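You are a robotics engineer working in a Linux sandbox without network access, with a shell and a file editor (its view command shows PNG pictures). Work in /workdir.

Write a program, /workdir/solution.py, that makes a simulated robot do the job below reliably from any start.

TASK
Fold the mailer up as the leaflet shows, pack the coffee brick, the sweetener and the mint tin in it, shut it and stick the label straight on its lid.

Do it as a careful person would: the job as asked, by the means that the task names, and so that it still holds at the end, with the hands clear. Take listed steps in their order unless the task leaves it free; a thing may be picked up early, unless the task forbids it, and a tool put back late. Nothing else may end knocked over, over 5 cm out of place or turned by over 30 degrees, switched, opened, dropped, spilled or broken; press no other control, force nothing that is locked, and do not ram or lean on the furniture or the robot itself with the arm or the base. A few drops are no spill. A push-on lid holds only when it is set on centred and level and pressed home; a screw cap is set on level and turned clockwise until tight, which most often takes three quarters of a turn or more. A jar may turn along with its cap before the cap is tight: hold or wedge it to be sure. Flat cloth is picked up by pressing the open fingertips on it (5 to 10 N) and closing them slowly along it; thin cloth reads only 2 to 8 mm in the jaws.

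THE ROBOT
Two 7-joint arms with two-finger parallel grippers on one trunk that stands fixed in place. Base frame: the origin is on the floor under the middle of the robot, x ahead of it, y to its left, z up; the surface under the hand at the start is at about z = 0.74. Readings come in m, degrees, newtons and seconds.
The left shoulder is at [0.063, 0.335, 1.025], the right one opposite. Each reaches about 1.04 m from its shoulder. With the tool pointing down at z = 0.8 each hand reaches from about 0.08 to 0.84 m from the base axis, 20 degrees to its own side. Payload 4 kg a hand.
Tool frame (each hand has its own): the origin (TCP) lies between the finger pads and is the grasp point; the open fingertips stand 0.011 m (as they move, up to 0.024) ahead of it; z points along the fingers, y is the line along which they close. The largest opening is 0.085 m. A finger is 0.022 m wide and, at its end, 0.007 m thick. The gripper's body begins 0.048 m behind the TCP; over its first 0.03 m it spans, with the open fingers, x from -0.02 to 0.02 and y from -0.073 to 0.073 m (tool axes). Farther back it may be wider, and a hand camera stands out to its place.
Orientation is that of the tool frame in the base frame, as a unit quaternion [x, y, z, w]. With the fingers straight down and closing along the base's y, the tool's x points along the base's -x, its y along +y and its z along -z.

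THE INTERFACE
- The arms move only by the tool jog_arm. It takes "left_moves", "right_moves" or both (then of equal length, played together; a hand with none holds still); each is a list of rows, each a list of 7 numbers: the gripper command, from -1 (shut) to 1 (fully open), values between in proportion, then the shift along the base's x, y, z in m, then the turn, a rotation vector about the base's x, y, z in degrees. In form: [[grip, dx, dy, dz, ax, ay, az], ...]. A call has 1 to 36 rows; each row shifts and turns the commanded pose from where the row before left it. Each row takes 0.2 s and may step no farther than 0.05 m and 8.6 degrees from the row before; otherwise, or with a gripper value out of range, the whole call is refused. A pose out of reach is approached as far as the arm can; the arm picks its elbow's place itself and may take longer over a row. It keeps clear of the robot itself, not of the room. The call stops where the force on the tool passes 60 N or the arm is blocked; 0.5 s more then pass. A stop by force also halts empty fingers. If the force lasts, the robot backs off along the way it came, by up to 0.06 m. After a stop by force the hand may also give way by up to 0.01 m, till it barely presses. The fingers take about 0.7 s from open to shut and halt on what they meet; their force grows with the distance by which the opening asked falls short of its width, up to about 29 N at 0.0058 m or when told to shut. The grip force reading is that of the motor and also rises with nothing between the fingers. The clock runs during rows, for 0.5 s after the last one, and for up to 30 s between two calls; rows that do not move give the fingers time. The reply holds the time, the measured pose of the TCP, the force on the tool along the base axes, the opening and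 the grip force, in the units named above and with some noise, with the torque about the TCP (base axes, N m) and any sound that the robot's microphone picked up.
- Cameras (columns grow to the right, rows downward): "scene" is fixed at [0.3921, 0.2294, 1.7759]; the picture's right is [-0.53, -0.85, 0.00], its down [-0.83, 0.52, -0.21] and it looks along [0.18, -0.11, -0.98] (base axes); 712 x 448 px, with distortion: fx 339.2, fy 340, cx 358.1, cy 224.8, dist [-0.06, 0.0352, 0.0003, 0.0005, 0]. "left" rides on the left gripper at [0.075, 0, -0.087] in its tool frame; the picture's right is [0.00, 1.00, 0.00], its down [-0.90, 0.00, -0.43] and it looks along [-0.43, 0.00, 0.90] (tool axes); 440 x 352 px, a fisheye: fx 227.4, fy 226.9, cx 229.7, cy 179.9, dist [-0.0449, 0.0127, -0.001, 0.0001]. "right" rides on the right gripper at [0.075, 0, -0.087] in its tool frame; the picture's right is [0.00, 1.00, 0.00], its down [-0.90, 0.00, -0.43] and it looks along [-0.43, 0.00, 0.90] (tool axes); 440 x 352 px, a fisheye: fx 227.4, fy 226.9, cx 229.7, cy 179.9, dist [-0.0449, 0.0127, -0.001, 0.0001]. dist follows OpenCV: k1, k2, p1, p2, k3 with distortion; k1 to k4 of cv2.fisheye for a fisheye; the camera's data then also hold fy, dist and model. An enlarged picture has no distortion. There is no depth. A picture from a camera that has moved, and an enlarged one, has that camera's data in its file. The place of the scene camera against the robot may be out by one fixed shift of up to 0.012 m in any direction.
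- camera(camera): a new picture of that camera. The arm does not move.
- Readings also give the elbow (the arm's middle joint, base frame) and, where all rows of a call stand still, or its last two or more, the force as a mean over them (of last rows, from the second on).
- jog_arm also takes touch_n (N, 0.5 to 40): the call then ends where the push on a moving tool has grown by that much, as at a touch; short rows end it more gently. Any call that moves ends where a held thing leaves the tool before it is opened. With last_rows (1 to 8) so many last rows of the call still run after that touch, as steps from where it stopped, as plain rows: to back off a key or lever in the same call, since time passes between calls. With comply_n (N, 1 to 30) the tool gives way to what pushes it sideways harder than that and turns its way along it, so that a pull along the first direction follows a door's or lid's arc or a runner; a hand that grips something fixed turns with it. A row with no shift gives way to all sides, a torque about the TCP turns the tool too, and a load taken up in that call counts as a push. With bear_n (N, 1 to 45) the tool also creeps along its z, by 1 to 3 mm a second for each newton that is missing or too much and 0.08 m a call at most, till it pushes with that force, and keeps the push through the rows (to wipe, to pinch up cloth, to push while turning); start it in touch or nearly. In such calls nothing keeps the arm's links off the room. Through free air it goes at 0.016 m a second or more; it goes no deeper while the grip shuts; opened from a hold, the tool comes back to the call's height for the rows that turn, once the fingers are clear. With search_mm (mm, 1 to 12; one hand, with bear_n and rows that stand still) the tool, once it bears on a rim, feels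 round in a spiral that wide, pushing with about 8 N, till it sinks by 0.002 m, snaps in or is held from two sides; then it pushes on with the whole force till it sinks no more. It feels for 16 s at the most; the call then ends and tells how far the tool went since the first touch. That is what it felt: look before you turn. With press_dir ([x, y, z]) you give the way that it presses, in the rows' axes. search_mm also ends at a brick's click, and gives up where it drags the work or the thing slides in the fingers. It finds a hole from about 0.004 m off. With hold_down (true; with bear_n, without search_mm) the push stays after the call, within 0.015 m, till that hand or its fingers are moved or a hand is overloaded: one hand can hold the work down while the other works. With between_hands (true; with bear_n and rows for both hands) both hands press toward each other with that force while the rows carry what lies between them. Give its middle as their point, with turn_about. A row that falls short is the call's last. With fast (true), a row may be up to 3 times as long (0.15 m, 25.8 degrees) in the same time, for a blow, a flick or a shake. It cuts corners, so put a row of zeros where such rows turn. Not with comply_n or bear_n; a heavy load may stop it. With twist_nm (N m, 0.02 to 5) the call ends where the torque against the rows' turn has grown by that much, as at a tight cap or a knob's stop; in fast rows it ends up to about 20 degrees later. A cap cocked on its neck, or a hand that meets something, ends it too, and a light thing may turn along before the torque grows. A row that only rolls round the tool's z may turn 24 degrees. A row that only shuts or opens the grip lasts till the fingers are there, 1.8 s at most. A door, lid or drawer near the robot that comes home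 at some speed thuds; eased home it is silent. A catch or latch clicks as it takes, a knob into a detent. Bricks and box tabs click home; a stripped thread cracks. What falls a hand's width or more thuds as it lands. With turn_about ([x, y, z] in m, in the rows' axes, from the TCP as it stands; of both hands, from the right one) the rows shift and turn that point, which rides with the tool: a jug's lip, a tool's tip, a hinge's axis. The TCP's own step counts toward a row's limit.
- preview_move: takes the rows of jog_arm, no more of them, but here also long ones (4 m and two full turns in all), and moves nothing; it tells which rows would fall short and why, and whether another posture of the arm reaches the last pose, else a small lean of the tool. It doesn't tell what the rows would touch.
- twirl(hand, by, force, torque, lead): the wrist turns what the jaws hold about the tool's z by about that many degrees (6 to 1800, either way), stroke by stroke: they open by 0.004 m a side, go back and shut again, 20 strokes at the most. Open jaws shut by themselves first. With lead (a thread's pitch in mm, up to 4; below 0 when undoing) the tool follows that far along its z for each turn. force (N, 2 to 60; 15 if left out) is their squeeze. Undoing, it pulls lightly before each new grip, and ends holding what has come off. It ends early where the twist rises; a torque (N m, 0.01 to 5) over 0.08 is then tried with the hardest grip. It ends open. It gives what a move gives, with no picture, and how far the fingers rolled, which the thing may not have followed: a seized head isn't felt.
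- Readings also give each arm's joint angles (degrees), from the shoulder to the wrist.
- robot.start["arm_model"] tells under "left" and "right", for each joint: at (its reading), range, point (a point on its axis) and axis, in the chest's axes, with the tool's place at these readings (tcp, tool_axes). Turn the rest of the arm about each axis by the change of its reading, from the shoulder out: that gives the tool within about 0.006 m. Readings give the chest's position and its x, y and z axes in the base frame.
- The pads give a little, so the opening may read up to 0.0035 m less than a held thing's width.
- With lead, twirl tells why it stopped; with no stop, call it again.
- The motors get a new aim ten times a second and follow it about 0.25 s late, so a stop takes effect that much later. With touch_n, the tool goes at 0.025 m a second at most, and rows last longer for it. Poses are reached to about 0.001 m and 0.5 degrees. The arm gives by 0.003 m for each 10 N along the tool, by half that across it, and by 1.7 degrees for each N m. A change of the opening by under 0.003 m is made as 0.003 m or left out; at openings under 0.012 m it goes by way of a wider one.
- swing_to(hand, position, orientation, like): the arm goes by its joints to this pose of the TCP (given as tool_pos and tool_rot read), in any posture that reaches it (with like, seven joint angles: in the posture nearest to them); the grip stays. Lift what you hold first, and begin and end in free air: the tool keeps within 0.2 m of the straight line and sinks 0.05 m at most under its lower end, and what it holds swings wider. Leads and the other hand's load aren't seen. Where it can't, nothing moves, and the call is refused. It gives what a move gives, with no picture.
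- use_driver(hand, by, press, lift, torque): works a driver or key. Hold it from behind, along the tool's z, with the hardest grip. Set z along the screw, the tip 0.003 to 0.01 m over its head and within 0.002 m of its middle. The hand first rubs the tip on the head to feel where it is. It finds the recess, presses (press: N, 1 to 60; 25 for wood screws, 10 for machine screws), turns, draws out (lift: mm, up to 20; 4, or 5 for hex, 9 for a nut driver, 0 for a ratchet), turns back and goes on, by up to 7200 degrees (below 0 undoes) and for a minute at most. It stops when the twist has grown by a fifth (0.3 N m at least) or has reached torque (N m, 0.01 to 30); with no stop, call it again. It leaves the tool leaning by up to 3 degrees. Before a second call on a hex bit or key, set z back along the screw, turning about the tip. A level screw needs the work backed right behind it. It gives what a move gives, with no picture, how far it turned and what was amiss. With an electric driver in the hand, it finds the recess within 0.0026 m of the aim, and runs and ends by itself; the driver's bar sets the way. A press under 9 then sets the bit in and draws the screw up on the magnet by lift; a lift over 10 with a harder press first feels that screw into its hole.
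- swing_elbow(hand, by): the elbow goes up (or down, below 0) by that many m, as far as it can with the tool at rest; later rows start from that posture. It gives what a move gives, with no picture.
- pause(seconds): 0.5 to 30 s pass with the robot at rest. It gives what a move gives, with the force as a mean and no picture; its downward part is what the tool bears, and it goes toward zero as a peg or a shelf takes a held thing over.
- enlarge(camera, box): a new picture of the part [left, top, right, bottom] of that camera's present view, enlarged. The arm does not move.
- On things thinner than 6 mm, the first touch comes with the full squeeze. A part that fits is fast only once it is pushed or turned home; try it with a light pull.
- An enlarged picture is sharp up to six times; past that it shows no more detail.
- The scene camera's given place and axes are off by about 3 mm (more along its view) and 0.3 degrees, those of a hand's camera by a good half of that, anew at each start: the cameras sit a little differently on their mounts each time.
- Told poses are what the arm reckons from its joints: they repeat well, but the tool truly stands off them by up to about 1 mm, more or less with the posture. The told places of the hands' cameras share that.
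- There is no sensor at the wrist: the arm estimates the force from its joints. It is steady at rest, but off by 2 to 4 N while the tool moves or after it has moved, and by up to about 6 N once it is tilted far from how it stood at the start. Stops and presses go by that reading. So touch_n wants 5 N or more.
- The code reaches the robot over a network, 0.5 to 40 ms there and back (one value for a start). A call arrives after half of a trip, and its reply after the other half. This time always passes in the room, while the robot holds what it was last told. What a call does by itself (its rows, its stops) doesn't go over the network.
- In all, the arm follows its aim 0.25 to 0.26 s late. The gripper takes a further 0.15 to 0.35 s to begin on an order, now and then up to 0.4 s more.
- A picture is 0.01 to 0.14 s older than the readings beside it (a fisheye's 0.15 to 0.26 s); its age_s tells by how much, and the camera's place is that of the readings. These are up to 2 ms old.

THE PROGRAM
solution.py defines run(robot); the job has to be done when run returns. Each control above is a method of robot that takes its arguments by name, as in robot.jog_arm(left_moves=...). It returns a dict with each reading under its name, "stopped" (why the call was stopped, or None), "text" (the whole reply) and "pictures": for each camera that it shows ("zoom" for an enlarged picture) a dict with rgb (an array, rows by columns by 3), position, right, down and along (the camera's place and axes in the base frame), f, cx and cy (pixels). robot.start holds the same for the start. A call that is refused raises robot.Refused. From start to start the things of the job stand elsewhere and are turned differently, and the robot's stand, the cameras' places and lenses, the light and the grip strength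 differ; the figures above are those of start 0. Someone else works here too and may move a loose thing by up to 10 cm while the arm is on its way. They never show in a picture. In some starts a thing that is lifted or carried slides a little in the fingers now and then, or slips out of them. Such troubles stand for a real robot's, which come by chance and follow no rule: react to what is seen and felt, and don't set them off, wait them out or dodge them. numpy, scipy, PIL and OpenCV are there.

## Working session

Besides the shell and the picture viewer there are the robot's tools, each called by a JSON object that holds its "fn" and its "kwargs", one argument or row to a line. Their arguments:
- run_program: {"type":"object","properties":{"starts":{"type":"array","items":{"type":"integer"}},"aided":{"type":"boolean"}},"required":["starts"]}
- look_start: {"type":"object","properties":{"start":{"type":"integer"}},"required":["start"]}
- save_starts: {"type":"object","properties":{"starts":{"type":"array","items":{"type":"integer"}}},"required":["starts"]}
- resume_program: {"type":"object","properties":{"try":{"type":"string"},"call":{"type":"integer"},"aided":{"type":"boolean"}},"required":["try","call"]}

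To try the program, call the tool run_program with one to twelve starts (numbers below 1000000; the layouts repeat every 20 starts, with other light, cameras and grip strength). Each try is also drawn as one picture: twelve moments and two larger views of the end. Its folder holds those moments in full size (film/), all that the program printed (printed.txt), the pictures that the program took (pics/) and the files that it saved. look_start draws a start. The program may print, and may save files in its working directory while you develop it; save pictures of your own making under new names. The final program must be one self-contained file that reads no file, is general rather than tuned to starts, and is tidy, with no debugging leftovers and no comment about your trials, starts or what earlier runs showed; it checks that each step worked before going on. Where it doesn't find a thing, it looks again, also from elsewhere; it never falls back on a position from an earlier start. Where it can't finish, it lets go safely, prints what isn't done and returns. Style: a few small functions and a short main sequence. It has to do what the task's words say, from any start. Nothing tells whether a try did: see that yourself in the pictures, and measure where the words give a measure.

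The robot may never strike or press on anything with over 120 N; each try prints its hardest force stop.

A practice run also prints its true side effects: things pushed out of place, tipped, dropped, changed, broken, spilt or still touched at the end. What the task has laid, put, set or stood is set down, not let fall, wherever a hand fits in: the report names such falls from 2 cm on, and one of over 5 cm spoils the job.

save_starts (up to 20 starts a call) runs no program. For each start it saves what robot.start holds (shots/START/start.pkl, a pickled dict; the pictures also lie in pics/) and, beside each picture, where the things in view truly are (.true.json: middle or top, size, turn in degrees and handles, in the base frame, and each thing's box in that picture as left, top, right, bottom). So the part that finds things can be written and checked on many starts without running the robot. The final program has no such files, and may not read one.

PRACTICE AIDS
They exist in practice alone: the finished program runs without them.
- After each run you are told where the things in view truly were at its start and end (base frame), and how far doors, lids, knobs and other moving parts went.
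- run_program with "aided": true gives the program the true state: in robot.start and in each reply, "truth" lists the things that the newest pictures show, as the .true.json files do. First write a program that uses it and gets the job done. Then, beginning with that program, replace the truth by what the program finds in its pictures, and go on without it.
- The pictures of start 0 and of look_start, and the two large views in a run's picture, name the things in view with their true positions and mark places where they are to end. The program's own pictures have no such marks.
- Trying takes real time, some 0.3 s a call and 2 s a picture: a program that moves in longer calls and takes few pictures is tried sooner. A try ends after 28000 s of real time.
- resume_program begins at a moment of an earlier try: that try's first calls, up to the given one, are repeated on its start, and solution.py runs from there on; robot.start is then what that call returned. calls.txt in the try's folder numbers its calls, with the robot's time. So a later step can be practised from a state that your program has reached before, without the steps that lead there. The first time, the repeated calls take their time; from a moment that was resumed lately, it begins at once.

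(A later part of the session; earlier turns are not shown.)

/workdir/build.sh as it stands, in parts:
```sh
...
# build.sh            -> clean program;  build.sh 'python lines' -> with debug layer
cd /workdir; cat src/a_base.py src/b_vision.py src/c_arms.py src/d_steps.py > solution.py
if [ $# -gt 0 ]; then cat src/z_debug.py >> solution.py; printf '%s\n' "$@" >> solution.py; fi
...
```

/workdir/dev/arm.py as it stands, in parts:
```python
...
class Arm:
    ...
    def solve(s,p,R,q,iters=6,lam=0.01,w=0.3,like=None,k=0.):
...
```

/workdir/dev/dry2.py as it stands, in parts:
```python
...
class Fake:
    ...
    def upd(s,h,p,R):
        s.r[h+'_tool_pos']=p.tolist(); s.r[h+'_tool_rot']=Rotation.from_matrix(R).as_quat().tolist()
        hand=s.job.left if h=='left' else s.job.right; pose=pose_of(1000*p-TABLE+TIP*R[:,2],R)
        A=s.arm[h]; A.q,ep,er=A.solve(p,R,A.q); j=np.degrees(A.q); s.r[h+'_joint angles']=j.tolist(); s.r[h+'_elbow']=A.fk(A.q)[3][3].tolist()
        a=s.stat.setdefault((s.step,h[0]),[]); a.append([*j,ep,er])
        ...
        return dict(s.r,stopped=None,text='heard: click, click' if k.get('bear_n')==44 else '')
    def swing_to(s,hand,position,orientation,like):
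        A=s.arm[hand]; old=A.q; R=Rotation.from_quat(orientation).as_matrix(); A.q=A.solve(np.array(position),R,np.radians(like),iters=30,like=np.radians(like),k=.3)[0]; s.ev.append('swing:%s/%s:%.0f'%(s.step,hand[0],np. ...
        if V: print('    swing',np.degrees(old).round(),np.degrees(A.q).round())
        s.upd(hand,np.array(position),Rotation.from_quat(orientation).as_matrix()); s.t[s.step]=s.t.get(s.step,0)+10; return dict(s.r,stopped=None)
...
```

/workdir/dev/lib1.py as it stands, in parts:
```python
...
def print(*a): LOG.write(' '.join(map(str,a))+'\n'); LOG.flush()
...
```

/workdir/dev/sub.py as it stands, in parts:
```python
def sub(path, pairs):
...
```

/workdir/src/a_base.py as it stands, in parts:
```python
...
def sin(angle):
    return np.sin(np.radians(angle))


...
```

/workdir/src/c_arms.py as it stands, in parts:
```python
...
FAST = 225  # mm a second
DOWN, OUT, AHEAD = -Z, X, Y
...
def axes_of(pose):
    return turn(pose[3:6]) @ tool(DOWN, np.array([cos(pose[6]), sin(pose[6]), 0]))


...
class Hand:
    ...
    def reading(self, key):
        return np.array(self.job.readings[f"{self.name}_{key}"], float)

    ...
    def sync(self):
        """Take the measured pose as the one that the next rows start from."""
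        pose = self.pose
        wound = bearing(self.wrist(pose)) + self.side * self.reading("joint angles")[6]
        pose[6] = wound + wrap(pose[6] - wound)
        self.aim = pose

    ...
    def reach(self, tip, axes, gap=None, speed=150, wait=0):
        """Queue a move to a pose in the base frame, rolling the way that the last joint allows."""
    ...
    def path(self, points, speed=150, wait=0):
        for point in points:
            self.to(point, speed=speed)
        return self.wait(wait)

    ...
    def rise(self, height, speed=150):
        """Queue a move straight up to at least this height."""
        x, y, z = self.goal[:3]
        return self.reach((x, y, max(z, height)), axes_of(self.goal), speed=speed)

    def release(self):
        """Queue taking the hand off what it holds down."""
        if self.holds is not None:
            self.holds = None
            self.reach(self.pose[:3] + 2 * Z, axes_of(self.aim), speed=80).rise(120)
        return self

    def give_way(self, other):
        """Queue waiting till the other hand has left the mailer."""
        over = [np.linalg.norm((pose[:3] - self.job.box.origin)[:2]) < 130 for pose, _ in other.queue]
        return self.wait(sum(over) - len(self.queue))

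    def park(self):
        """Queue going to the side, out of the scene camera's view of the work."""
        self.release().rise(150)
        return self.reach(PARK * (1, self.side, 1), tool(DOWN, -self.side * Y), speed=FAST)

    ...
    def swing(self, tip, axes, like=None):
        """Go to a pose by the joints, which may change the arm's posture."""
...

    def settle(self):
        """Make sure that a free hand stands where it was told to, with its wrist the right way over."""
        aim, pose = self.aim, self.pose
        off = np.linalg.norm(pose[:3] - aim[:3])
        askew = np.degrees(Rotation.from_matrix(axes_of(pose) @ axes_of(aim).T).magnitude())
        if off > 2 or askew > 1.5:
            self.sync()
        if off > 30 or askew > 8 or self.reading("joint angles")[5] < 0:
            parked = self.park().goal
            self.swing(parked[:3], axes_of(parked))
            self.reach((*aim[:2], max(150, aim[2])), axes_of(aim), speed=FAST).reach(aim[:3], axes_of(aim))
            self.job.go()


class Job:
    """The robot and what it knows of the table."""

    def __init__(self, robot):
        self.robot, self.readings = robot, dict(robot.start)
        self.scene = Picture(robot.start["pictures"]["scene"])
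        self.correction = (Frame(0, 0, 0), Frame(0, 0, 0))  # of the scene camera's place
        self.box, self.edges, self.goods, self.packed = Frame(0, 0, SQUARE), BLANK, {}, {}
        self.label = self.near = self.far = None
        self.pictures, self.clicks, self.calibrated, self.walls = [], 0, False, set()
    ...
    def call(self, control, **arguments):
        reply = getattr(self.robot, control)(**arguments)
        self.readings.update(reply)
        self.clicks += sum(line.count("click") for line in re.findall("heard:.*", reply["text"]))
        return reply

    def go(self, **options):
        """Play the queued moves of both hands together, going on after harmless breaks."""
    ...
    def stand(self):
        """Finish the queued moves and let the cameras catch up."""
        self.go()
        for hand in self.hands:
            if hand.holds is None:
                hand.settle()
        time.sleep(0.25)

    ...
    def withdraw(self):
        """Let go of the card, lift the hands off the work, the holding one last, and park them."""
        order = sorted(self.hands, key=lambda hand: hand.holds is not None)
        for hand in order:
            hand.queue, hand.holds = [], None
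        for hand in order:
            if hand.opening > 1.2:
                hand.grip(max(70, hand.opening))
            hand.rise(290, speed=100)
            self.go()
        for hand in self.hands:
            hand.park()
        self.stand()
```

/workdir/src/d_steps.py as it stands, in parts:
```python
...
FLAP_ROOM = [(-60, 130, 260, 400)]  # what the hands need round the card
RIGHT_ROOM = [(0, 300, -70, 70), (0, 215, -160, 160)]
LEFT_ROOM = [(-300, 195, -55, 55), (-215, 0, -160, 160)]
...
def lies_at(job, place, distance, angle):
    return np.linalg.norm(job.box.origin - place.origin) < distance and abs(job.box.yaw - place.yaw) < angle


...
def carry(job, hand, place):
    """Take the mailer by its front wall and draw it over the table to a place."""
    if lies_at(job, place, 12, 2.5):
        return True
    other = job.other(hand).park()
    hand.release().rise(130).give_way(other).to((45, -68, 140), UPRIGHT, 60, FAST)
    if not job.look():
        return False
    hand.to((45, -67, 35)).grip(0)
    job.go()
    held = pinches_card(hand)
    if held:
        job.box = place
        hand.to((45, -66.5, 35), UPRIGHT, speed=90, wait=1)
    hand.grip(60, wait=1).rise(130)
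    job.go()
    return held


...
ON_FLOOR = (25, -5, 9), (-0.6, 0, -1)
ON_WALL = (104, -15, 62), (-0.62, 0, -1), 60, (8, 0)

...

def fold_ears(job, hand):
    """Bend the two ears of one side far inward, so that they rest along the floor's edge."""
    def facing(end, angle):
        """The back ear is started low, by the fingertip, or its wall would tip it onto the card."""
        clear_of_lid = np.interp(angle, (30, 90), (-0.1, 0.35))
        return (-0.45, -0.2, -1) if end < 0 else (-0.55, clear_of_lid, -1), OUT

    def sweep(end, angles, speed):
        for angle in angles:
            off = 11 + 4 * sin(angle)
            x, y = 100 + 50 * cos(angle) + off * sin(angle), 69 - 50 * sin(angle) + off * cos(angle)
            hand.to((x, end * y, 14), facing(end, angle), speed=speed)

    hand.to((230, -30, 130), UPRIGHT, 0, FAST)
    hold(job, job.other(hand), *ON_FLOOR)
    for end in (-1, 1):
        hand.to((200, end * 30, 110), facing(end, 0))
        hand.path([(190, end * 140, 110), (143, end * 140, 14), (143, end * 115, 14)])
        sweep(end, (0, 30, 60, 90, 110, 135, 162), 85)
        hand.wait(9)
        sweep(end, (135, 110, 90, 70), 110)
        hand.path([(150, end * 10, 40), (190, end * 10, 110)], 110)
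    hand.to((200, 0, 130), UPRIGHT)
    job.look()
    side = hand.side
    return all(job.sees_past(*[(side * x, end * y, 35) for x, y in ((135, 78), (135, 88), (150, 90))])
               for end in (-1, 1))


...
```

```bash
cd /workdir; for r in 088_start26 088_start27 088_start32 088_start21 086_start77; do echo "#### $r"; awk '/^== /{p=($2==12||$2==18)} p' runs/$r/log.txt | grep -v "sees" | cut -c1-150; grep -m1 "look.*iw=.*iw=\|look.*lwt.*rwt" runs/$r/log.txt | cut -c1-200; done
```

```text
#### 088_start26
== 12 roll_inner_wall right #109 t=229
   STOP #111 stopped in row 20 (right hand): the held thing left the tool; the commanded pose is now the measured one
    . #112 t=245 r 101,1,12 e2,1,7 F2,-1,12 o9.1 j16,48,-38,112,-96,-42,67
    . #113 t=248 r 101,1,12 e1,1,7 F9,-5,46 o9.1 j16,48,-38,112,-96,-41,67
    . #114 t=251 r 98,1,10 e-3,0,-1 F10,-6,44 o14.1 j15,48,-38,113,-95,-39,67
   TEXT #115 heard: click, click
    . #115 t=255 r 101,1,9 e3,-0,-1 F9,-3,44 o9.1 j16,48,-38,112,-96,-41,68
    . #116 t=256 r 99,2,9 e-1,2,-16 F3,4,11 o30.4 j15,48,-37,113,-96,-39,67
== 18 roll_inner_wall left #153 t=357
    . #155 t=376 l 101,3,18 e2,3,13 F8,-0,30 o79.0 j-1,51,-51,118,-88,-48,68
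    . #156 t=379 l 101,3,18 e1,3,13 F8,-1,43 o80.6 j-0,51,-51,118,-89,-48,68
    . #157 t=387 l 101,3,16 e-0,0,-1 F8,-1,45 o81.7 j-0,51,-50,118,-89,-47,68
    . #158 t=394 l 100,3,16 e-0,0,-1 F9,-1,45 o82.8 j0,51,-50,118,-89,-47,68
    . #159 t=397 l 100,3,15 e-0,0,-0 F9,-1,44 o83.2 j0,51,-50,118,-89,-47,68
    . #160 t=405 l 101,3,15 e0,0,-1 F10,-1,45 o84.0 j0,51,-50,118,-89,-46,68
    . #161 t=413 l 101,3,15 e-0,0,-0 F9,-1,43 o84.4 j0,51,-49,118,-89,-46,68
    . #162 t=414 l 101,3,17 e1,3,-8 F7,10,25 o81.7 j1,50,-48,118,-89,-46,68
  FAILED
    . #163 t=418 l 99,-4,278 e-3,-7,-12 F0,0,-2 o81.7 j-17,27,-76,99,-131,-67,110
    . #164 t=422 r 29,-12,290 e1,-1,0 F-3,-1,-1 o0.0 j-15,31,-56,87,-1,57,-122
    . #165 t=425 l 357,-102,258 e-2,-6,-12 F-2,-1,0 o81.7 j-65,17,-72,104,-162,-72,78 | r 400,-88,271 e-0,-1,1 F-1,-0,0 o0.0 j-52,11,-51,101,9,72,-92
    . #166 t=426 l 359,-96,270 e-0,0,-0 F-1,-0,-0 o81.7 j-64,18,-72,101,-162,-74,79
   swing #167 t=441 -33,8,-28,102,4,72,-85
    . #168 t=442 l 359,-96,271 e-0,0,1 F-1,-0,-0 o81.7 j-33,8,-28,102,4,72,-86
  look20 #171 t=442 489,14,-91 err -1.8,-1.6,0.0 q=1.00 lfe=91 liw=116 llw=86 low=62 lwt=-5
== 18 place_for_side left #171 t=442
  good coffee brick 442,363 err -2.0,-0.8,-3.0
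  good sweetener 739,299 err -3.0,-2.8,2.0
  good mint tin 838,353 err -3.5,-1.8,-40.0
== 18 roll_inner_wall left #172 t=442
    . #173 t=446 r 56,-5,116 e1,-0,1 F-3,1,-2 o0.0 j-16,44,-49,104,6,31,-116
  look21 #176 t=446 489,15,-91 err -1.5,-1.1,-0.0 q=1.14 bw=89 fw=90 liw=116 llw=86 lid=-4 riw=98 row=90 rwt=82 tf=25
    . #177 t=448 r 26,-6,15 e1,-1,1 F-3,-0,-2 o0.0 j-6,54,-41,106,10,17,-117
    . #178 t=450 r 26,-6,8 e0,1,15 F1,-2,26 o0.0 j-6,55,-40,106,10,16,-117
    . #179 t=450 r 26,-6,8 e-3,3,17 F-1,-2,30 o0.0 j-7,55,-40,107,10,15,-116
   STOP #181 stopped in row 23 (left hand): the held thing left the tool; the commanded pose is now the measured one
    . #182 t=466 l 100,-1,12 e0,-1,7 F1,-6,20 o9.5 j53,40,26,121,-56,5,20
    . #183 t=469 l 100,-0,11 e0,-0,6 F4,-11,44 o9.5 j52,40,25,122,-56,4,21
   TEXT #184 heard: click, click
    . #184 t=473 l 98,-0,8 e-2,-0,-3 F2,-11,43 o13.7 j50,40,22,121,-56,4,21
    . #185 t=474 l 99,-1,9 e-1,-1,-16 F-4,-3,9 o29.6 j52,40,24,121,-55,5,20
  look19 #147 t=344 492,20,-91 err -1.2,-0.4,0.4 q=1.00 bw=91 fw=90 lfe=94 liw=73 llw=16 lwt=3 riw=97 row=90 rwt=82
#### 088_start27
== 12 roll_inner_wall right #119 t=252
   STOP #121 stopped in row 19 (right hand): the held thing left the tool; the commanded pose is now the measured one
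    . #122 t=269 r 102,2,12 e2,2,7 F3,3,18 o9.6 j4,50,-48,120,-87,-47,63
    . #123 t=272 r 102,2,11 e2,2,6 F8,-2,44 o9.6 j4,50,-48,120,-86,-46,63
   TEXT #124 heard: click, click
    . #124 t=275 r 99,1,8 e-3,-0,-3 F7,-3,44 o13.5 j4,50,-48,120,-86,-46,63
    . #125 t=277 r 100,2,9 e0,2,-16 F-1,5,10 o29.6 j5,50,-47,120,-86,-45,63
== 18 roll_inner_wall left #164 t=381
   TEXT #166 heard: click, click
    . #166 t=396 l 98,0,10 e-1,0,5 F-4,-3,13 o9.1 j5,52,-51,120,-87,-50,59
    . #167 t=398 l 101,-0,24 e1,-0,-1 F-2,0,2 o29.9 j4,50,-53,120,-90,-51,62
  look22 #158 t=368 473,1,-89 err 3.0,1.8,-0.7 q=1.00 bw=91 fw=91 lbe=86 lfe=90 liw=74 riw=90 row=90 rwt=89
#### 088_start32
== 12 roll_inner_wall right #109 t=229
    . #111 t=244 r 95,1,27 e-4,1,22 F4,-9,40 o27.9 j14,47,-40,112,-97,-41,70
    . #112 t=247 r 102,3,13 e2,3,8 F11,-7,39 o14.3 j15,49,-38,112,-95,-41,68
    . #113 t=250 r 100,2,10 e-2,-1,-3 F11,-5,45 o18.0 j14,49,-38,111,-97,-40,70
    . #114 t=253 r 101,2,10 e1,0,-0 F12,-5,50 o16.7 j14,49,-38,110,-98,-41,71
    . #115 t=256 r 101,2,10 e0,0,-0 F14,-2,50 o15.6 j14,49,-38,110,-97,-41,71
    . #116 t=259 r 100,2,10 e-1,-0,0 F10,-4,44 o17.3 j14,49,-38,111,-97,-40,71
    . #117 t=262 r 102,2,10 e3,-0,-0 F13,-2,46 o12.2 j14,49,-38,110,-99,-41,73
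   TEXT #118 heard: click, click
    . #118 t=264 r 101,3,10 e1,3,-15 F10,5,12 o30.3 j14,49,-37,111,-97,-40,70
== 18 roll_inner_wall left #162 t=370
    . #164 t=385 l 94,0,12 e-6,0,7 F-3,5,26 o9.2 j25,38,-6,122,-92,-14,66
    . #165 t=388 l 94,1,11 e-5,1,6 F-2,-1,42 o9.2 j26,39,-5,122,-88,-13,62
   TEXT #166 heard: click, click
    . #166 t=392 l 94,1,9 e-0,0,-1 F-3,1,44 o13.3 j26,39,-4,122,-88,-12,61
    . #167 t=393 l 99,-1,10 e-1,-1,-15 F-9,6,12 o30.3 j27,38,-4,122,-91,-13,64
  look20 #156 t=358 500,48,-91 err -1.3,1.6,0.1 q=0.86 bw=91 fw=88 lfe=90 liw=70 lwt=7 rfe=90 riw=102 row=90 rwt=77
#### 088_start21
== 12 roll_inner_wall right #109 t=225
   STOP #111 stopped in row 20 (right hand): the held thing left the tool; the commanded pose is now the measured one
    . #112 t=241 r 101,0,12 e1,0,7 F3,-3,14 o9.2 j30,42,-19,116,-103,-28,66
    . #113 t=244 r 101,1,11 e1,1,6 F8,-6,46 o9.2 j30,42,-18,116,-102,-27,65
   TEXT #114 heard: click, click
    . #114 t=247 r 98,1,8 e-3,-0,-3 F7,-5,44 o13.7 j29,42,-18,116,-101,-26,65
    . #115 t=249 r 100,1,9 e0,1,-16 F0,2,10 o29.5 j30,42,-18,117,-101,-26,65
== 18 roll_inner_wall left #159 t=352
   STOP #161 stopped in row 17 (left hand): the held thing left the tool; the commanded pose is now the measured one
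    . #162 t=368 l 99,1,12 e-1,1,7 F6,-1,20 o9.2 j49,38,22,126,-125,2,92
    . #163 t=371 l 99,1,11 e-0,1,6 F6,-9,44 o9.2 j50,39,24,127,-124,3,91
   TEXT #164 heard: click, click
    . #164 t=375 l 97,1,9 e-3,0,-2 F5,-8,44 o13.9 j49,39,24,127,-124,5,91
    . #165 t=376 l 98,1,9 e-2,1,-16 F-2,3,11 o30.0 j50,39,24,127,-123,5,90
  look20 #153 t=340 472,44,-91 err 3.4,2.5,-0.0 q=0.64 bw=91 fw=91 lbe=85 lfe=90 liw=69 lwt=8 row=90 rwt=90
#### 086_start77
== 12 roll_inner_wall right #109 t=226
    . #111 t=241 r 102,1,13 e2,1,8 F4,-6,16 o9.2 j19,54,-42,100,-102,-48,76
    . #112 t=244 r 102,1,12 e2,1,7 F11,-13,44 o9.2 j19,54,-42,100,-101,-48,75
   TEXT #113 heard: click, click
    . #113 t=247 r 99,1,9 e-3,0,-3 F9,-11,43 o13.9 j18,54,-42,100,-101,-47,75
    . #114 t=249 r 99,1,9 e-1,1,-16 F-0,-3,17 o30.0 j18,54,-42,100,-102,-47,76
== 18 roll_inner_wall left #151 t=356
   STOP #153 stopped in row 19 (left hand): the held thing left the tool; the commanded pose is now the measured one
    . #154 t=372 l 99,1,11 e-1,1,6 F0,-3,12 o9.2 j-5,56,-55,116,-86,-52,71
    . #155 t=375 l 99,1,11 e-1,1,6 F4,-9,41 o9.2 j-5,55,-55,116,-86,-51,71
   TEXT #156 heard: click, click
    . #156 t=378 l 97,1,8 e-2,0,-3 F3,-7,44 o13.2 j-5,56,-54,116,-85,-51,71
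    . #157 t=380 l 99,2,9 e-1,2,-16 F-7,3,9 o30.0 j-5,55,-54,116,-86,-51,71
  look19 #145 t=343 518,37,-90 err -0.6,3.4,0.0 q=0.79 bw=91 fw=91 lfe=94 liw=73 lwt=3 riw=92 row=90 rwt=87
```

```bash
cd /workdir; ls runs/088_start32 | grep -v pkl; for r in 088_start32 085_start33; do echo "#### $r"; awk '/^== /{p=($2>=19&&$2<=21)} p' runs/$r/log.txt | grep -v "sees\|good " | cut -c1-150; done
```

```text
calls.txt
film
film.png
log.txt
pics
printed.txt
solution.py
#### 088_start32
== 19 pack coffee brick #167 t=393
    . #168 t=398 l 286,-39,149 e6,1,-1 F-0,3,4 o80.2 j-21,25,-28,105,-166,-53,77 | r 429,-93,270 e0,-0,0 F0,1,-0 o0.0 j-28,7,-22,102,3,71,-85
    . #169 t=400 l 331,-105,269 e0,0,-1 F0,4,2 o80.2 j-35,8,-30,102,-176,-71,94
   swing #170 t=415 -32,8,-27,102,4,71,-85
    . #171 t=417 l 280,-41,150 e0,-1,0 F2,3,1 o80.2 j-18,24,-25,105,12,54,-102
  look21 #174 t=417 500,47,-91 err 0.1,1.6,0.2 q=1.36 fw=89 lfe=90 liw=87 low=90 lwt=92 tf=26
    . #177 t=424 l 376,-31,130 e-0,-1,0 F0,5,2 o80.2 j-71,35,-65,120,36,30,11
    . #179 t=428 l 374,-31,49 e-0,-2,1 F2,2,0 o47.9 j-56,39,-43,126,47,12,3
    . #180 t=430 l 265,-1,49 e-0,-1,1 F3,3,1 o47.9 j6,29,3,130,27,-1,-30
   STOP #181 stopped in row 4 (left hand): the held thing left the tool; the commanded pose is now the measured one
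    . #182 t=433 l 34,2,75 e-0,-0,-0 F1,3,2 o0.0 j45,32,10,113,24,19,-58
  FAILED
    . #183 t=436 l 34,2,289 e-0,-0,-1 F1,4,2 o0.0 j39,14,2,93,15,56,-44
    . #184 t=436 r 428,-94,290 e0,0,0 F0,1,-0 o0.0 j-28,6,-21,99,2,75,-84
    . #185 t=440 l 332,-105,269 e-0,-0,-1 F0,4,1 o0.0 j13,6,25,103,-3,71,-78 | r 428,-94,270 e-0,-0,-0 F1,1,0 o0.0 j-27,7,-21,102,3,71,-84
   MOVED coffee brick 475,422,751 -> 498,287,751 180.0 0
  look22 #188 t=440 500,47,-91 err -0.0,1.9,-0.0 q=0.93 liw=87 low=90 lwt=92 tf=24
== 19 pack coffee brick #188 t=440
    . #189 t=442 l 280,-40,149 e-0,0,-1 F1,3,3 o79.9 j16,22,21,106,-9,53,-80 | r 428,-92,270 e-0,-0,-0 F1,1,0 o0.0 j-27,7,-21,102,3,71,-85
  look23 #192 t=442 500,47,-91 err 0.0,2.1,0.3 q=1.29 fw=89 liw=87 low=90 lwt=92 tf=24
    . #195 t=448 l 240,-5,129 e-1,-0,-1 F2,4,2 o79.9 j7,17,-0,125,8,16,-12
    . #197 t=453 l 239,-3,48 e-0,-1,-0 F3,3,1 o48.3 j13,30,7,130,8,-0,-16
    . #198 t=454 l 264,-1,47 e-1,-1,-1 F0,3,0 o48.3 j4,30,2,130,11,-1,-13
   STOP #199 stopped in row 11 (left hand): the held thing left the tool; the commanded pose is now the measured one
    . #200 t=457 l 34,2,75 e-0,-0,0 F2,2,2 o0.0 j52,33,21,114,4,17,-39
  FAILED
    . #201 t=460 l 34,2,290 e0,-0,-0 F0,3,-1 o0.0 j55,14,23,94,7,55,-36
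    . #202 t=460 r 428,-95,290 e-0,-0,-0 F0,1,-1 o0.0 j-27,6,-21,99,2,75,-84
    . #203 t=464 l 332,-104,270 e0,0,-0 F0,4,2 o0.0 j34,7,48,104,-6,72,-74 | r 428,-95,270 e-0,-0,-0 F0,0,1 o0.0 j-27,7,-21,102,3,71,-84
   MOVED coffee brick 498,287,751 -> 479,84,754 176.0 0
  look24 #206 t=464 500,47,-91 err -0.1,1.9,0.1 q=0.93 liw=87 low=90 lwt=92 tf=24
== 19 pack coffee brick #206 t=464
    . #207 t=466 l 280,-40,149 e0,-0,-1 F0,4,3 o80.9 j30,25,41,107,-20,55,-69 | r 428,-94,270 e-0,-0,-0 F-0,0,1 o0.0 j-27,7,-21,102,3,71,-84
  look25 #210 t=466 500,47,-91 err -0.4,2.1,0.3 q=1.29 fw=89 liw=87 low=90 lwt=92 tf=24
== 20 pack sweetener #212 t=466
    . #213 t=470 l 280,-40,150 e-0,0,-0 F1,4,2 o80.9 j30,25,41,108,-20,55,-69 | r 428,-95,270 e-0,-0,-0 F-0,0,1 o0.0 j-27,7,-21,102,3,71,-84
  look26 #216 t=470 500,47,-91 err -0.4,2.1,0.4 q=1.32 fw=89 liw=87 low=90 lwt=92 tf=24
    . #219 t=475 l 308,228,131 e-0,-0,1 F1,3,2 o80.9 j22,48,32,71,-11,50,-40
    . #221 t=480 l 307,227,47 e-1,0,-1 F1,4,1 o45.2 j21,54,30,76,-12,40,-40
    . #222 t=482 l 264,-1,47 e-1,-1,-1 F3,4,0 o45.2 j4,30,2,130,1,-1,-3
    . #223 t=485 l -34,3,74 e-2,1,-1 F2,3,2 o45.2 j64,38,28,105,-6,24,-37
    . #224 t=486 l -32,2,24 e-0,0,-1 F2,2,1 o45.2 j62,44,26,107,-8,16,-37
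    . #225 t=488 l -15,4,14 e-4,2,5 F-4,1,10 o45.2 j59,44,24,110,-8,12,-35
    . #226 t=491 l -16,-34,129 e-1,-1,-1 F4,2,2 o51.3 j70,29,33,109,-2,29,-40
== 21 pack mint tin #226 t=491
    . #227 t=495 l 279,-40,149 e-1,0,-1 F2,0,3 o79.9 j36,27,50,108,-25,57,-64 | r 428,-95,270 e-0,-0,-0 F1,0,1 o0.0 j-27,7,-21,102,3,71,-84
   MOVED sweetener 728,353,750 -> 503,32,753 179.0 0
  look27 #230 t=495 500,48,-91 err -0.8,2.0,0.3 q=1.21 fw=89 liw=87 low=90 lwt=92 tf=24
    . #233 t=500 l 300,319,129 e-1,0,-1 F3,2,0 o79.9 j-4,57,9,46,-24,61,47
    . #235 t=505 l 302,322,47 e-1,0,-1 F3,4,-0 o50.7 j-4,63,8,50,-26,52,51
    . #236 t=508 l 264,0,47 e-1,0,-1 F4,4,0 o50.7 j-24,41,-15,103,-17,43,116
    . #237 t=511 l -67,-4,75 e-2,-0,-0 F2,2,1 o50.7 j18,41,-14,95,-18,36,76
    . #238 t=512 l -66,-4,25 e-1,0,-0 F2,3,1 o50.7 j17,47,-15,97,-18,29,79
    . #239 t=514 l -49,-4,9 e-2,-0,0 F2,3,-1 o50.7 j15,48,-16,98,-18,27,81
    . #240 t=516 l -50,-40,129 e-1,-1,-1 F1,4,1 o56.4 j17,32,-14,100,-18,40,75
#### 085_start33
== 19 pack coffee brick #185 t=446
    . #186 t=450 l 280,-41,147 e-0,-1,-3 F-0,-1,-1 o80.0 j-9,21,-23,111,-170,-51,71 | r 374,-69,271 e-1,1,1 F0,0,-1 o0.0 j-62,16,-66,100,15,74,-98
    . #187 t=452 l 385,-73,271 e-1,-1,1 F-0,-2,-2 o80.0 j-37,8,-32,102,-176,-71,93
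   swing #188 t=465 -32,7,-26,102,3,71,-85
    . #189 t=466 l 279,-40,150 e-1,-0,-0 F1,-1,0 o80.0 j-14,22,-29,110,13,52,-112
  look23 #192 t=466 473,-7,-89 err 1.7,-1.3,0.3 q=1.71 liw=85 low=90 lwt=94 tf=22
    . #195 t=470 l 391,-156,130 e0,0,-0 F-1,2,1 o80.0 j-6,21,-11,119,16,61,-162
    . #197 t=474 l 387,-161,48 e0,1,0 F-0,0,-1 o48.0 j11,31,10,125,9,43,-155
    . #198 t=479 l 265,0,47 e0,0,-1 F1,0,-1 o48.0 j34,30,26,135,66,-7,-82
    . #199 t=482 l 34,3,75 e0,1,-0 F-0,-3,-0 o48.0 j40,34,-9,109,46,30,-88
    . #200 t=483 l 35,1,25 e1,-1,-0 F1,-1,-1 o48.0 j45,40,-2,111,52,23,-96
    . #201 t=484 l 34,2,10 e0,0,1 F0,-2,2 o48.0 j46,42,0,111,54,20,-98
    . #202 t=487 l 35,-33,130 e0,-0,-0 F1,1,-1 o54.0 j41,26,-12,110,40,38,-84
== 20 pack sweetener #202 t=487
    . #203 t=491 l 280,-40,150 e-0,-0,0 F-1,1,-0 o80.0 j7,18,-2,112,0,50,-101 | r 370,-81,271 e-1,1,1 F0,-0,-0 o0.0 j-62,16,-66,100,15,74,-98
   MOVED coffee brick 300,373,751 -> 475,27,754 -179.0 0
  look24 #206 t=491 473,-7,-89 err 1.6,-1.1,0.4 q=1.64 liw=85 low=90 lwt=94 tf=22
    . #209 t=494 l 341,161,130 e-0,0,-0 F-0,-2,-0 o80.0 j-8,31,-14,102,27,29,-36
    . #211 t=499 l 344,158,49 e0,0,1 F-1,-0,-2 o45.2 j-2,38,-6,107,31,16,-40
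    . #212 t=500 l 266,-0,48 e1,-0,0 F1,0,-0 o45.2 j28,28,17,135,31,-4,-47
    . #213 t=504 l -32,2,75 e0,0,0 F2,-1,-2 o45.2 j59,38,11,99,20,31,-69
    . #214 t=505 l -32,2,25 e0,0,-0 F1,-2,-0 o45.2 j60,44,13,101,21,24,-72
    . #215 t=507 l -11,2,10 e-0,0,1 F-1,-2,2 o45.2 j60,44,15,105,22,19,-72
    . #216 t=509 l -10,-34,130 e1,-1,0 F1,-1,-2 o51.2 j62,29,12,104,20,36,-69
== 21 pack mint tin #216 t=509
    . #217 t=513 l 280,-41,151 e-0,-1,1 F-0,-1,0 o80.4 j30,19,27,113,-11,51,-89 | r 370,-81,271 e-1,1,1 F-1,0,0 o0.0 j-62,16,-66,100,15,74,-98
   MOVED coffee brick 475,27,754 -> 475,45,754 178.0 0
   MOVED sweetener 622,334,750 -> 475,-18,753 2.0 0
  look25 #220 t=513 472,-7,-88 err 1.3,-1.2,0.6 q=1.79 liw=85 low=90 lwt=94 tf=22
    . #223 t=515 l 259,143,130 e1,-0,-0 F2,-2,0 o80.4 j21,42,24,76,-17,66,-86
    . #225 t=520 l 258,140,49 e-0,-0,1 F1,-0,-2 o0.0 j20,47,22,82,-20,54,-84
  FAILED
    . #226 t=523 l 259,141,291 e1,0,1 F1,-1,-2 o85.2 j20,35,26,58,-15,90,-90 | r 370,-82,290 e0,-0,-0 F-0,1,-1 o0.0 j-62,14,-66,98,13,77,-96
    . #227 t=525 l 389,-61,271 e-0,0,1 F1,1,-1 o85.2 j18,6,30,103,-3,72,-78 | r 371,-82,270 e1,-0,-0 F0,1,0 o0.0 j-61,15,-65,101,14,73,-97
   MOVED mint tin 608,255,750 -> 571,252,765 -88.0 87
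  look26 #230 t=525 473,-7,-88 err 1.6,-1.0,0.6 q=2.11 rwt=82
== 21 pack mint tin #230 t=525
    . #231 t=528 l 280,-40,151 e-0,-0,1 F1,1,0 o80.4 j27,18,23,112,-9,51,-91 | r 371,-83,270 e0,0,-0 F0,0,0 o0.0 j-61,15,-65,101,14,73,-98
  look27 #234 t=528 472,-7,-88 err 1.3,-1.1,0.6 q=1.54 liw=85 low=90 lwt=94 tf=22
    . #237 t=530 l 252,119,131 e1,1,1 F1,-1,0 o80.4 j21,39,21,82,-14,63,-89
    . #239 t=536 l 252,101,49 e-0,0,1 F1,-1,-0 o20.8 j21,43,19,91,-17,49,-87
  FAILED
    . #240 t=539 l 252,100,291 e-0,-1,1 F-0,1,-1 o84.8 j22,29,24,68,-11,85,-92 | r 371,-82,290 e0,0,-0 F-1,0,-0 o0.0 j-63,14,-67,98,14,76,-97
    . #241 t=541 l 389,-62,270 e-0,-0,0 F1,2,-0 o84.8 j16,6,27,103,-3,72,-78 | r 370,-83,270 e-1,-0,0 F-0,1,-0 o0.0 j-62,16,-66,101,14,73,-98
   MOVED mint tin 571,252,765 -> 513,249,750 -80.0 0
  look28 #244 t=541 473,-7,-89 err 1.7,-0.9,0.3 q=2.29 rwt=82
== 21 pack mint tin #244 t=541
    . #245 t=544 l 280,-39,151 e-0,1,1 F2,-3,0 o80.0 j25,18,21,112,-8,51,-92 | r 371,-81,270 e-0,-0,0 F-0,0,-0 o0.0 j-62,16,-66,101,14,73,-98
  look29 #248 t=544 472,-7,-89 err 1.4,-1.1,0.5 q=1.89 liw=85 low=90 lwt=94 tf=22
    . #251 t=546 l 254,47,130 e0,0,0 F-0,-1,-0 o80.0 j23,30,19,97,-12,54,-91
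    . #253 t=550 l 255,45,48 e-0,-0,0 F3,-1,-1 o50.4 j22,38,17,103,-16,42,-88
    . #254 t=551 l 265,-0,50 e-0,-0,2 F0,-0,-1 o50.4 j22,33,17,112,-16,37,-86
    . #255 t=554 l -66,-5,76 e-1,-1,1 F2,-1,-1 o50.4 j54,47,19,75,-16,60,-125
    . #256 t=556 l -65,-4,26 e0,-0,1 F2,-0,0 o50.4 j54,51,18,78,-17,54,-124
    . #257 t=557 l -48,-4,11 e-1,0,2 F1,-0,-1 o50.4 j53,51,18,81,-18,50,-122
    . #258 t=560 l -48,-40,131 e-1,-1,1 F2,0,-2 o56.0 j58,39,20,81,-14,63,-126
```

```bash
cd /workdir; cat dev/sub.py; cat > /tmp/e.py <<'EOF'
exec(open('dev/sub.py').read())
sub('c_arms.py',[
(('    def settle(self):','class Job:'),'''    def settle(self):
        """Make sure that a free hand stands where it was told to, its elbow up and no joint flipped."""
        if abs(np.prod(sin(self.reading("joint angles")[1:3]))) > 0.25:
            self.job.call("swing_elbow", hand=self.name, by=0.3)
        aim, pose, joints = self.aim, self.pose, self.reading("joint angles")
        off = np.linalg.norm(pose[:3] - aim[:3])
        askew = np.degrees(Rotation.from_matrix(axes_of(pose) @ axes_of(aim).T).magnitude())
        if off > 2 or askew > 1.5:
            self.sync()
        if off > 30 or askew > 8 or abs(joints[2]) > 100 or joints[5] < 0:
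            self.unwind()
            self.reach((*aim[:2], max(150, aim[2])), axes_of(aim), speed=FAST).reach(aim[:3], axes_of(aim))
            self.job.go()

    def unwind(self):
        """Go as near to the parking place as the joints allow, and swing into the usual posture there."""
        parked = self.park().goal
        with contextlib.suppress(Blocked):
            self.job.go()
        self.swing(parked[:3], axes_of(parked))


'''),
('''            hand.rise(290, speed=100)
            self.go()
        for hand in self.hands:
            hand.park()
        self.stand()
''','''            hand.rise(290, speed=100)
            with contextlib.suppress(Blocked):
                self.go()
        for hand in self.hands:
            hand.unwind()
'''),
])
sub('d_steps.py',[
('RIGHT_ROOM = [(0, 300, -70, 70), (0, 215, -160, 160)]','RIGHT_ROOM = [(0, 290, -145, 145), (0, 215, -160, 160)]'),
('''    if lies_at(job, place, 12, 2.5):
        return True
    other = job.other(hand).park()
    hand.release().rise(130).give_way(other)''','''    other = job.other(hand).park()
    hand.release()
    if lies_at(job, place, 12, 2.5):
        job.go()
        return True
    hand.rise(130).give_way(other)'''),
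('ON_WALL = (104, -15, 62)','ON_WALL = (101.5, -15, 63)'),
('''        clear_of_lid = np.interp(angle, (30, 90), (-0.1, 0.35))
        return (-0.45, -0.2, -1) if end < 0 else (-0.55, clear_of_lid, -1), OUT
''','''        back = -np.interp(angle, (90, 135), (0.75, 0.55)), np.interp(angle, (20, 70), (0, 0.35)), -1
        return back if end > 0 else (-0.45, -0.2, -1), OUT
'''),
('''        hand.path([(190, end * 140, 110), (143, end * 140, 14), (143, end * 115, 14)])
        sweep(end, (0, 30, 60, 90, 110, 135, 162), 85)
''','''        hand.path([(190, end * 135 - 5, 110), (144, end * 135 - 5, 14)])
        sweep(end, (-20, 0, 30, 60, 90, 110, 135, 162), 85)
'''),
])
EOF
python3 /tmp/e.py; python3 - <<'EOF'
p='/workdir/dev/dry2.py'; s=open(p).read()
s=s.replace("    def swing_to(","""    def swing_elbow(s,hand,by):
        A=s.arm[hand]; p=np.array(s.r[hand+'_tool_pos']); R=Rotation.from_quat(s.r[hand+'_tool_rot']).as_matrix(); old=A.q
        for _ in range(150):
            _a,_b,J,pt=A.fk(A.q); n=np.linalg.svd(J)[2][-1]; best=None
            for sg in (1,-1):
                q=A.solve(p,R,np.clip(A.q+sg*0.04*n,*A.lim.T))[0]; d=A.fk(q)[3][3]-pt[3]
                if np.linalg.norm(d)>1e-5 and d[2]/np.linalg.norm(d)>0.17: best=q
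            if best is None: break
            A.q=best
        if V: print('    elbow',hand,np.degrees(old).round(),np.degrees(A.q).round())
        s.ne=getattr(s,'ne',0)+1; s.upd(hand,p,R); s.t[s.step]=s.t.get(s.step,0)+1.5; return dict(s.r,stopped=None)
    def swing_to(""")
s=s.replace("*rb.ev,","'elb',getattr(rb,'ne',0),*rb.ev,")
open(p,'w').write(s)
EOF
export OMP_NUM_THREADS=1 OPENBLAS_NUM_THREADS=1; (python3 dev/dry2.py 0 1 2 3 4 5 6 7 8 9 10 11 > /tmp/d1 2>&1 &) ; time python3 dev/dry2.py 12 13 14 15 16 17 18 19 20 21 26 27 > /tmp/d2 2>&1; sleep 5; cat /tmp/d1 /tmp/d2 | sed 's/swing:take_label[^ ]* swing:lay_label[^ ]*//; s/fold_ears/fe/g; s/roll_inner_wall/roll/g' | cut -c1-260
```

```text
def sub(path, pairs):
    s=open('/workdir/src/'+path).read()
    for a,b in pairs:
        if isinstance(a,tuple):
            i=s.index(a[0]); j=s.index(a[1],i); s=s[:i]+b+s[j:]
        else:
            assert s.count(a)==1,(a,s.count(a)); s=s.replace(a,b)
    open('/workdir/src/'+path,'w').write(s)
 0 497,20(c0) 400,-15(c0) 492,-15(c0) 492,-15(c0) 510,30(c0) t=552 elb 10 swing:fe.l/r:170  swing:lay_label/r:185 
    fe.r/r j6=-31; roll.r/r j6=-36; place_for_side.l/r j6=-43; fe.l/l j6=-23; fe.l/r j6=-72; roll.l/l j6=-23; pack.c/l j6=-0; pack.s/l j6=-0; fold_wing.l/l j6=-43; lay_label/r SHORT29,6 j3=123; press_label/r SHORT12,3 j3=130;
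 1 461,65(c0) 400,30(c0) 470,30(c0) 470,30(c0) 510,30(c0) t=593 elb 11 swing:fe.l/r:170 swing:pack.s/l:174 swing:fold_wing.l/l:186  swing:lay_label/r:185 
    fe.r/r j6=-36; roll.r/r j6=-40; place_for_side.l/r j6=-47; fe.l/l j6=-20; fe.l/r j6=-72; roll.l/l j6=-21; pack.c/l j6=-47; pack.s/l j6=-72; fold_wing.l/l SHORT48,12 j6=-117 j3=167; lay_label/r SHORT29,6 j3=123; press_label/r SHORT12,3 j3=130;
 2 453,-45(c0) 400,-85(c0) 500,50(c185) 470,-130(c0) 510,30(c0) t=539 elb 10  swing:lay_label/r:185 
    raise_lid/r j2=2; fe.r/r j6=-26; roll.r/r j6=-25; fe.l/l j6=-17; roll.l/l j6=-37; pack.s/l j6=-6; fold_wing.l/l j6=-60; lay_label/r SHORT29,6 j3=123; press_label/r SHORT12,3 j3=129;
 3 403,60(c0) 379,50(c0) 500,115(c25) 500,20(c0) 510,30(c0) t=555 elb 7 swing:pack.c/l:175  swing:lay_label/r:185 
    fe.r/r j6=-19; roll.r/r j6=-29; fe.l/l j6=-28; roll.l/l j6=-33; pack.c/l j6=-72; pack.s/l j6=2; fold_wing.l/l j6=-36; lay_label/r SHORT29,6 j3=123; press_label/r SHORT12,3 j3=129;
 4 449,45(c0) 400,-40(c16) 470,55(c120) 500,-40(c69) 510,30(c0) t=686 elb 16 swing:slide_blank/l:29 swing:slide_blank/r:43 swing:slide_blank/l:13 swing:slide_blank/r:22 swing:place_for_side.l/r:175  swing:lay_label/r:185 
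    slide_blank/l SHORT12,5; slide_blank/r j2=1; fe.r/r j6=-37; roll.r/r j6=-37; place_for_side.l/r j6=-72; fe.l/l j6=-22; roll.l/l j6=-24; pack.c/l j6=2; pack.s/l j6=3; fold_wing.l/l j6=-59; lay_label/r SHORT29,6 j3=123; press_label/r SHORT12,3 j3=129;
 5 399,25(c0) 379,25(c7) 470,95(c23) 470,0(c10) 510,30(c0) t=592 elb 11 swing:place_for_side.l/r:174 swing:pack.c/l:173 swing:fold_wing.l/l:186  swing:lay_label/r:185 
    fe.r/r j6=-30; roll.r/r j6=-35; place_for_side.l/r j6=-72; roll.l/l j6=-40; pack.c/l j6=-72; pack.s/l j6=-6; fold_wing.l/l SHORT47,12 j6=-117 j3=167; lay_label/r SHORT29,6 j3=123; press_label/r SHORT12,3 j3=129;
 6 505,40(c0) 400,30(c0) 500,30(c0) 500,15(c0) 510,30(c0) t=591 elb 12 swing:place_for_side.l/r:175 swing:take_label/r:160  swing:lay_label/r:185 
    fe.r/r j6=-27; roll.r/r j6=-31; place_for_side.l/r j6=-72; fe.l/l j6=-10; roll.l/l j6=-16; pack.s/l j6=-1; fold_wing.l/l j6=-51; take_label/r j3=123; lay_label/r SHORT29,6 j3=123; press_label/r SHORT12,3 j3=130;
 7 397,-20(c0) 397,-20(c0) 470,25(c0) 470,-10(c0) 510,30(c0) t=586 elb 13 swing:place_for_side.l/r:174 swing:pack.c/l:174  swing:lay_label/r:185 
    fe.r/r j6=-37; roll.r/r j6=-41; place_for_side.l/r j6=-72; roll.l/l j6=-52; pack.c/l j6=-72; pack.s/l j6=-4; lay_label/r SHORT29,6 j3=123; press_label/r SHORT12,3 j3=129;
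 8 403,-30(c0) 350,-30(c0) 470,5(c23) 470,-55(c10) 510,30(c0) t=589 elb 13 swing:place_for_side.l/r:175 swing:fold_wing.l/l:186  swing:lay_label/r:185 
    raise_lid/l j6=5; place_for_side.r/l j6=6; roll.r/r j6=-10; place_for_side.l/r j6=-72; fe.l/l j6=-20; roll.l/l j6=-29; pack.s/l j6=-1; fold_wing.l/l SHORT80,12 j6=-117 j3=175; lay_label/r SHORT29,6 j3=123; press_label/r SHORT12,3 j3=129;
 9 401,-95(c0) 351,-95(c0) 470,-55(c2) 470,-110(c0) 510,30(c0) t=631 elb 14 swing:slide_blank/l:0 swing:slide_blank/r:16 swing:take_label/r:130  swing:lay_label/r:185 
    slide_blank/l SHORT9,3; slide_blank/r j2=-6 j6=8; raise_lid/r SHORT3,1 j2=-2; fe.r/r j6=-17; roll.r/r j6=-17; fe.l/l j6=-21; roll.l/l j6=-34; pack.s/l j6=-3; take_label/r SHORT29,6 j3=115; lay_label/r SHORT29,6 j3=123; press_label/r SHORT12,3 j3=129;
10 403,-55(c0) 379,-85(c0) 470,35(c83) 470,-130(c0) 510,30(c0) t=556 elb 12 swing:place_for_side.l/r:175  swing:lay_label/r:185 
    raise_lid/l j6=5; raise_lid/r j2=1; place_for_side.r/l j6=6; fe.r/r j6=-37; roll.r/r j6=-37; place_for_side.l/r j6=-72; fe.l/l j6=-17; roll.l/l j6=-36; pack.c/l j6=7; fold_wing.l/l j6=-50; lay_label/r SHORT29,6 j3=123; press_label/r SHORT12,3 j3=129;
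11 397,-45(c0) 397,-45(c0) 470,-55(c0) 470,-110(c0) 510,30(c0) t=556 elb 15 swing:place_for_side.l/r:175  swing:lay_label/r:185 
    fe.r/r j6=6; roll.r/r j6=-45; place_for_side.l/r j6=-72; fe.l/l j6=-21; roll.l/l j6=-34; pack.c/l j6=4; pack.s/l j6=4; fold_wing.l/l j6=-60; lay_label/r SHORT29,6 j3=123; press_label/r SHORT12,3 j3=129;
12 489,100(c0) 400,30(c0) 484,30(c0) 484,30(c0) 510,30(c0) t=568 elb 11 swing:fe.l/r:170 swing:pack.s/l:175  swing:lay_label/r:185 
    fe.r/r j6=-32; roll.r/r j6=-34; place_for_side.l/r j6=-44; fe.l/l j6=-13; fe.l/r j6=-72; roll.l/l j6=-17; pack.c/l j6=-37; pack.s/l j6=-72; fold_wing.l/l j6=-50; lay_label/r SHORT29,6 j3=123; press_label/r SHORT12,3 j3=129;
13 403,20(c0) 350,20(c0) 470,100(c42) 470,-10(c0) 510,30(c0) t=575 elb 9 swing:place_for_side.l/r:175 swing:pack.c/l:174  swing:lay_label/r:185 
    roll.r/r j6=-40; place_for_side.l/r j6=-72; fe.l/l j6=-29; roll.l/l j6=-30; pack.c/l j6=-72; pack.s/l j6=-4; fold_wing.l/l j6=-60; lay_label/r SHORT29,6 j3=123; press_label/r SHORT12,3 j3=129;
14 501,-35(c0) 400,-35(c0) 496,-15(c0) 496,-50(c0) 510,30(c0) t=565 elb 13 swing:place_for_side.l/r:175  swing:lay_label/r:185 
    fe.r/r j6=-30; roll.r/r j6=-34; place_for_side.l/r j6=-72; fe.l/l j6=-14; roll.l/l j6=-23; pack.c/l j6=2; pack.s/l j6=2; fold_wing.l/l j6=-53; lay_label/r SHORT29,6 j3=123; press_label/r SHORT12,3 j3=129;
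15 397,-30(c0) 397,-30(c0) 470,55(c17) 470,-15(c0) 510,30(c0) t=578 elb 15 swing:place_for_side.l/r:175 swing:pack.c/l:173  swing:lay_label/r:185 
    fe.r/r j6=-36; roll.r/r j6=-37; place_for_side.l/r j6=-72; fe.l/l j6=-35; roll.l/l j6=-39; pack.c/l j6=-72; pack.s/l j6=-4; lay_label/r SHORT29,6 j3=123; press_label/r SHORT12,3 j3=129;
16 457,20(c0) 400,10(c0) 470,75(c39) 470,-110(c0) 510,30(c0) t=562 elb 12 swing:place_for_side.l/r:174  swing:lay_label/r:185 
    fe.r/r j6=-34; roll.r/r j6=-36; place_for_side.l/r j6=-72; fe.l/l j6=-28; roll.l/l j6=-35; pack.c/l j6=5; pack.s/l j6=4; lay_label/r SHORT29,6 j3=123; press_label/r SHORT12,3 j3=129;
17 497,40(c0) 400,30(c0) 522,80(c18) 522,-15(c0) 510,30(c0) t=541 elb 8  swing:lay_label/r:185 
    fe.r/r j6=-15; roll.r/r j6=-22; fe.l/l j6=-7; roll.l/l j6=-16; pack.c/l j6=4; pack.s/l j6=1; fold_wing.l/l j6=-60; lay_label/r SHORT29,6 j3=123; press_label/r SHORT12,3 j3=129;
18 453,-90(c0) 400,-110(c0) 500,-65(c43) 500,-130(c15) 510,30(c0) t=560 elb 12 swing:place_for_side.l/r:175  swing:lay_label/r:185 
    raise_lid/l j6=6; raise_lid/r j2=-1; place_for_side.r/l j6=6; fe.r/r j6=7; roll.r/r j6=-38; place_for_side.l/r j6=-72; fe.l/l j6=-14; roll.l/l j6=-29; pack.c/l j6=8; fold_wing.l/l j6=-60; lay_label/r SHORT29,6 j3=123; press_label/r SHORT12,3 j3=129;
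19 395,-115(c0) 375,-120(c1) 470,-65(c61) 470,-130(c60) 510,30(c0) t=561 elb 14 swing:place_for_side.l/r:175  swing:lay_label/r:185 
    raise_lid/l j6=0; raise_lid/r j2=-4; place_for_side.r/l j6=1; roll.r/r j6=-52; place_for_side.l/r j6=-72; fe.l/l j6=-17; roll.l/l j6=-36; pack.c/l j6=7; pack.s/l j6=6; lay_label/r SHORT29,6 j3=123; press_label/r SHORT12,3 j3=129;
20 497,20(c0) 400,-15(c0) 492,-15(c0) 492,-15(c0) 510,30(c0) t=563 elb 10 swing:survey/l:139 swing:fe.l/r:170  swing:lay_label/r:185 
    survey/l j2=-45 j3=138; fe.r/r j6=-30; roll.r/r j6=-37; place_for_side.l/r j6=-44; fe.l/l j6=-14; fe.l/r j6=-72; roll.l/l j6=-21; pack.c/l j6=-0; pack.s/l j6=-0; fold_wing.l/l j6=-45; lay_label/r SHORT29,6 j3=123; press_label/r SHORT12,3 j3=129;
21 461,65(c0) 400,30(c0) 470,30(c0) 470,30(c0) 510,30(c0) t=574 elb 13 swing:fe.l/r:170 swing:pack.c/l:175  swing:lay_label/r:185 
    fe.r/r j6=-37; roll.r/r j6=-40; place_for_side.l/r j6=-48; fe.l/r j6=-72; roll.l/l j6=-49; pack.c/l j6=-72; pack.s/l j6=-5; fold_wing.l/l j6=-57; lay_label/r SHORT29,6 j3=123; press_label/r SHORT12,3 j3=130;
26 497,40(c0) 400,30(c0) 492,30(c0) 492,15(c0) 510,30(c0) t=603 elb 11 swing:place_for_side.l/r:174 swing:fe.l/l:175 swing:take_label/r:160  swing:lay_label/r:185 
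    fe.r/r j6=-32; roll.r/r j6=-33; place_for_side.l/r j6=-72; fe.l/l j6=-72; roll.l/l j6=-17; pack.s/l j6=-2; fold_wing.l/l j6=-51; take_label/r j3=123; lay_label/r SHORT29,6 j3=123; press_label/r SHORT12,3 j3=129;
27 401,-25(c0) 401,-25(c0) 470,25(c0) 470,-10(c0) 510,30(c0) t=588 elb 14 swing:place_for_side.l/r:175 swing:pack.c/l:174  swing:lay_label/r:185 
    fe.r/r j6=-36; roll.r/r j6=-39; place_for_side.l/r j6=-72; roll.l/l j6=-41; pack.c/l j6=-72; pack.s/l j6=-4; lay_label/r SHORT29,6 j3=123; press_label/r SHORT12,3 j3=129;
real	2m20.533s
user	2m17.083s
sys	0m0.526s
```

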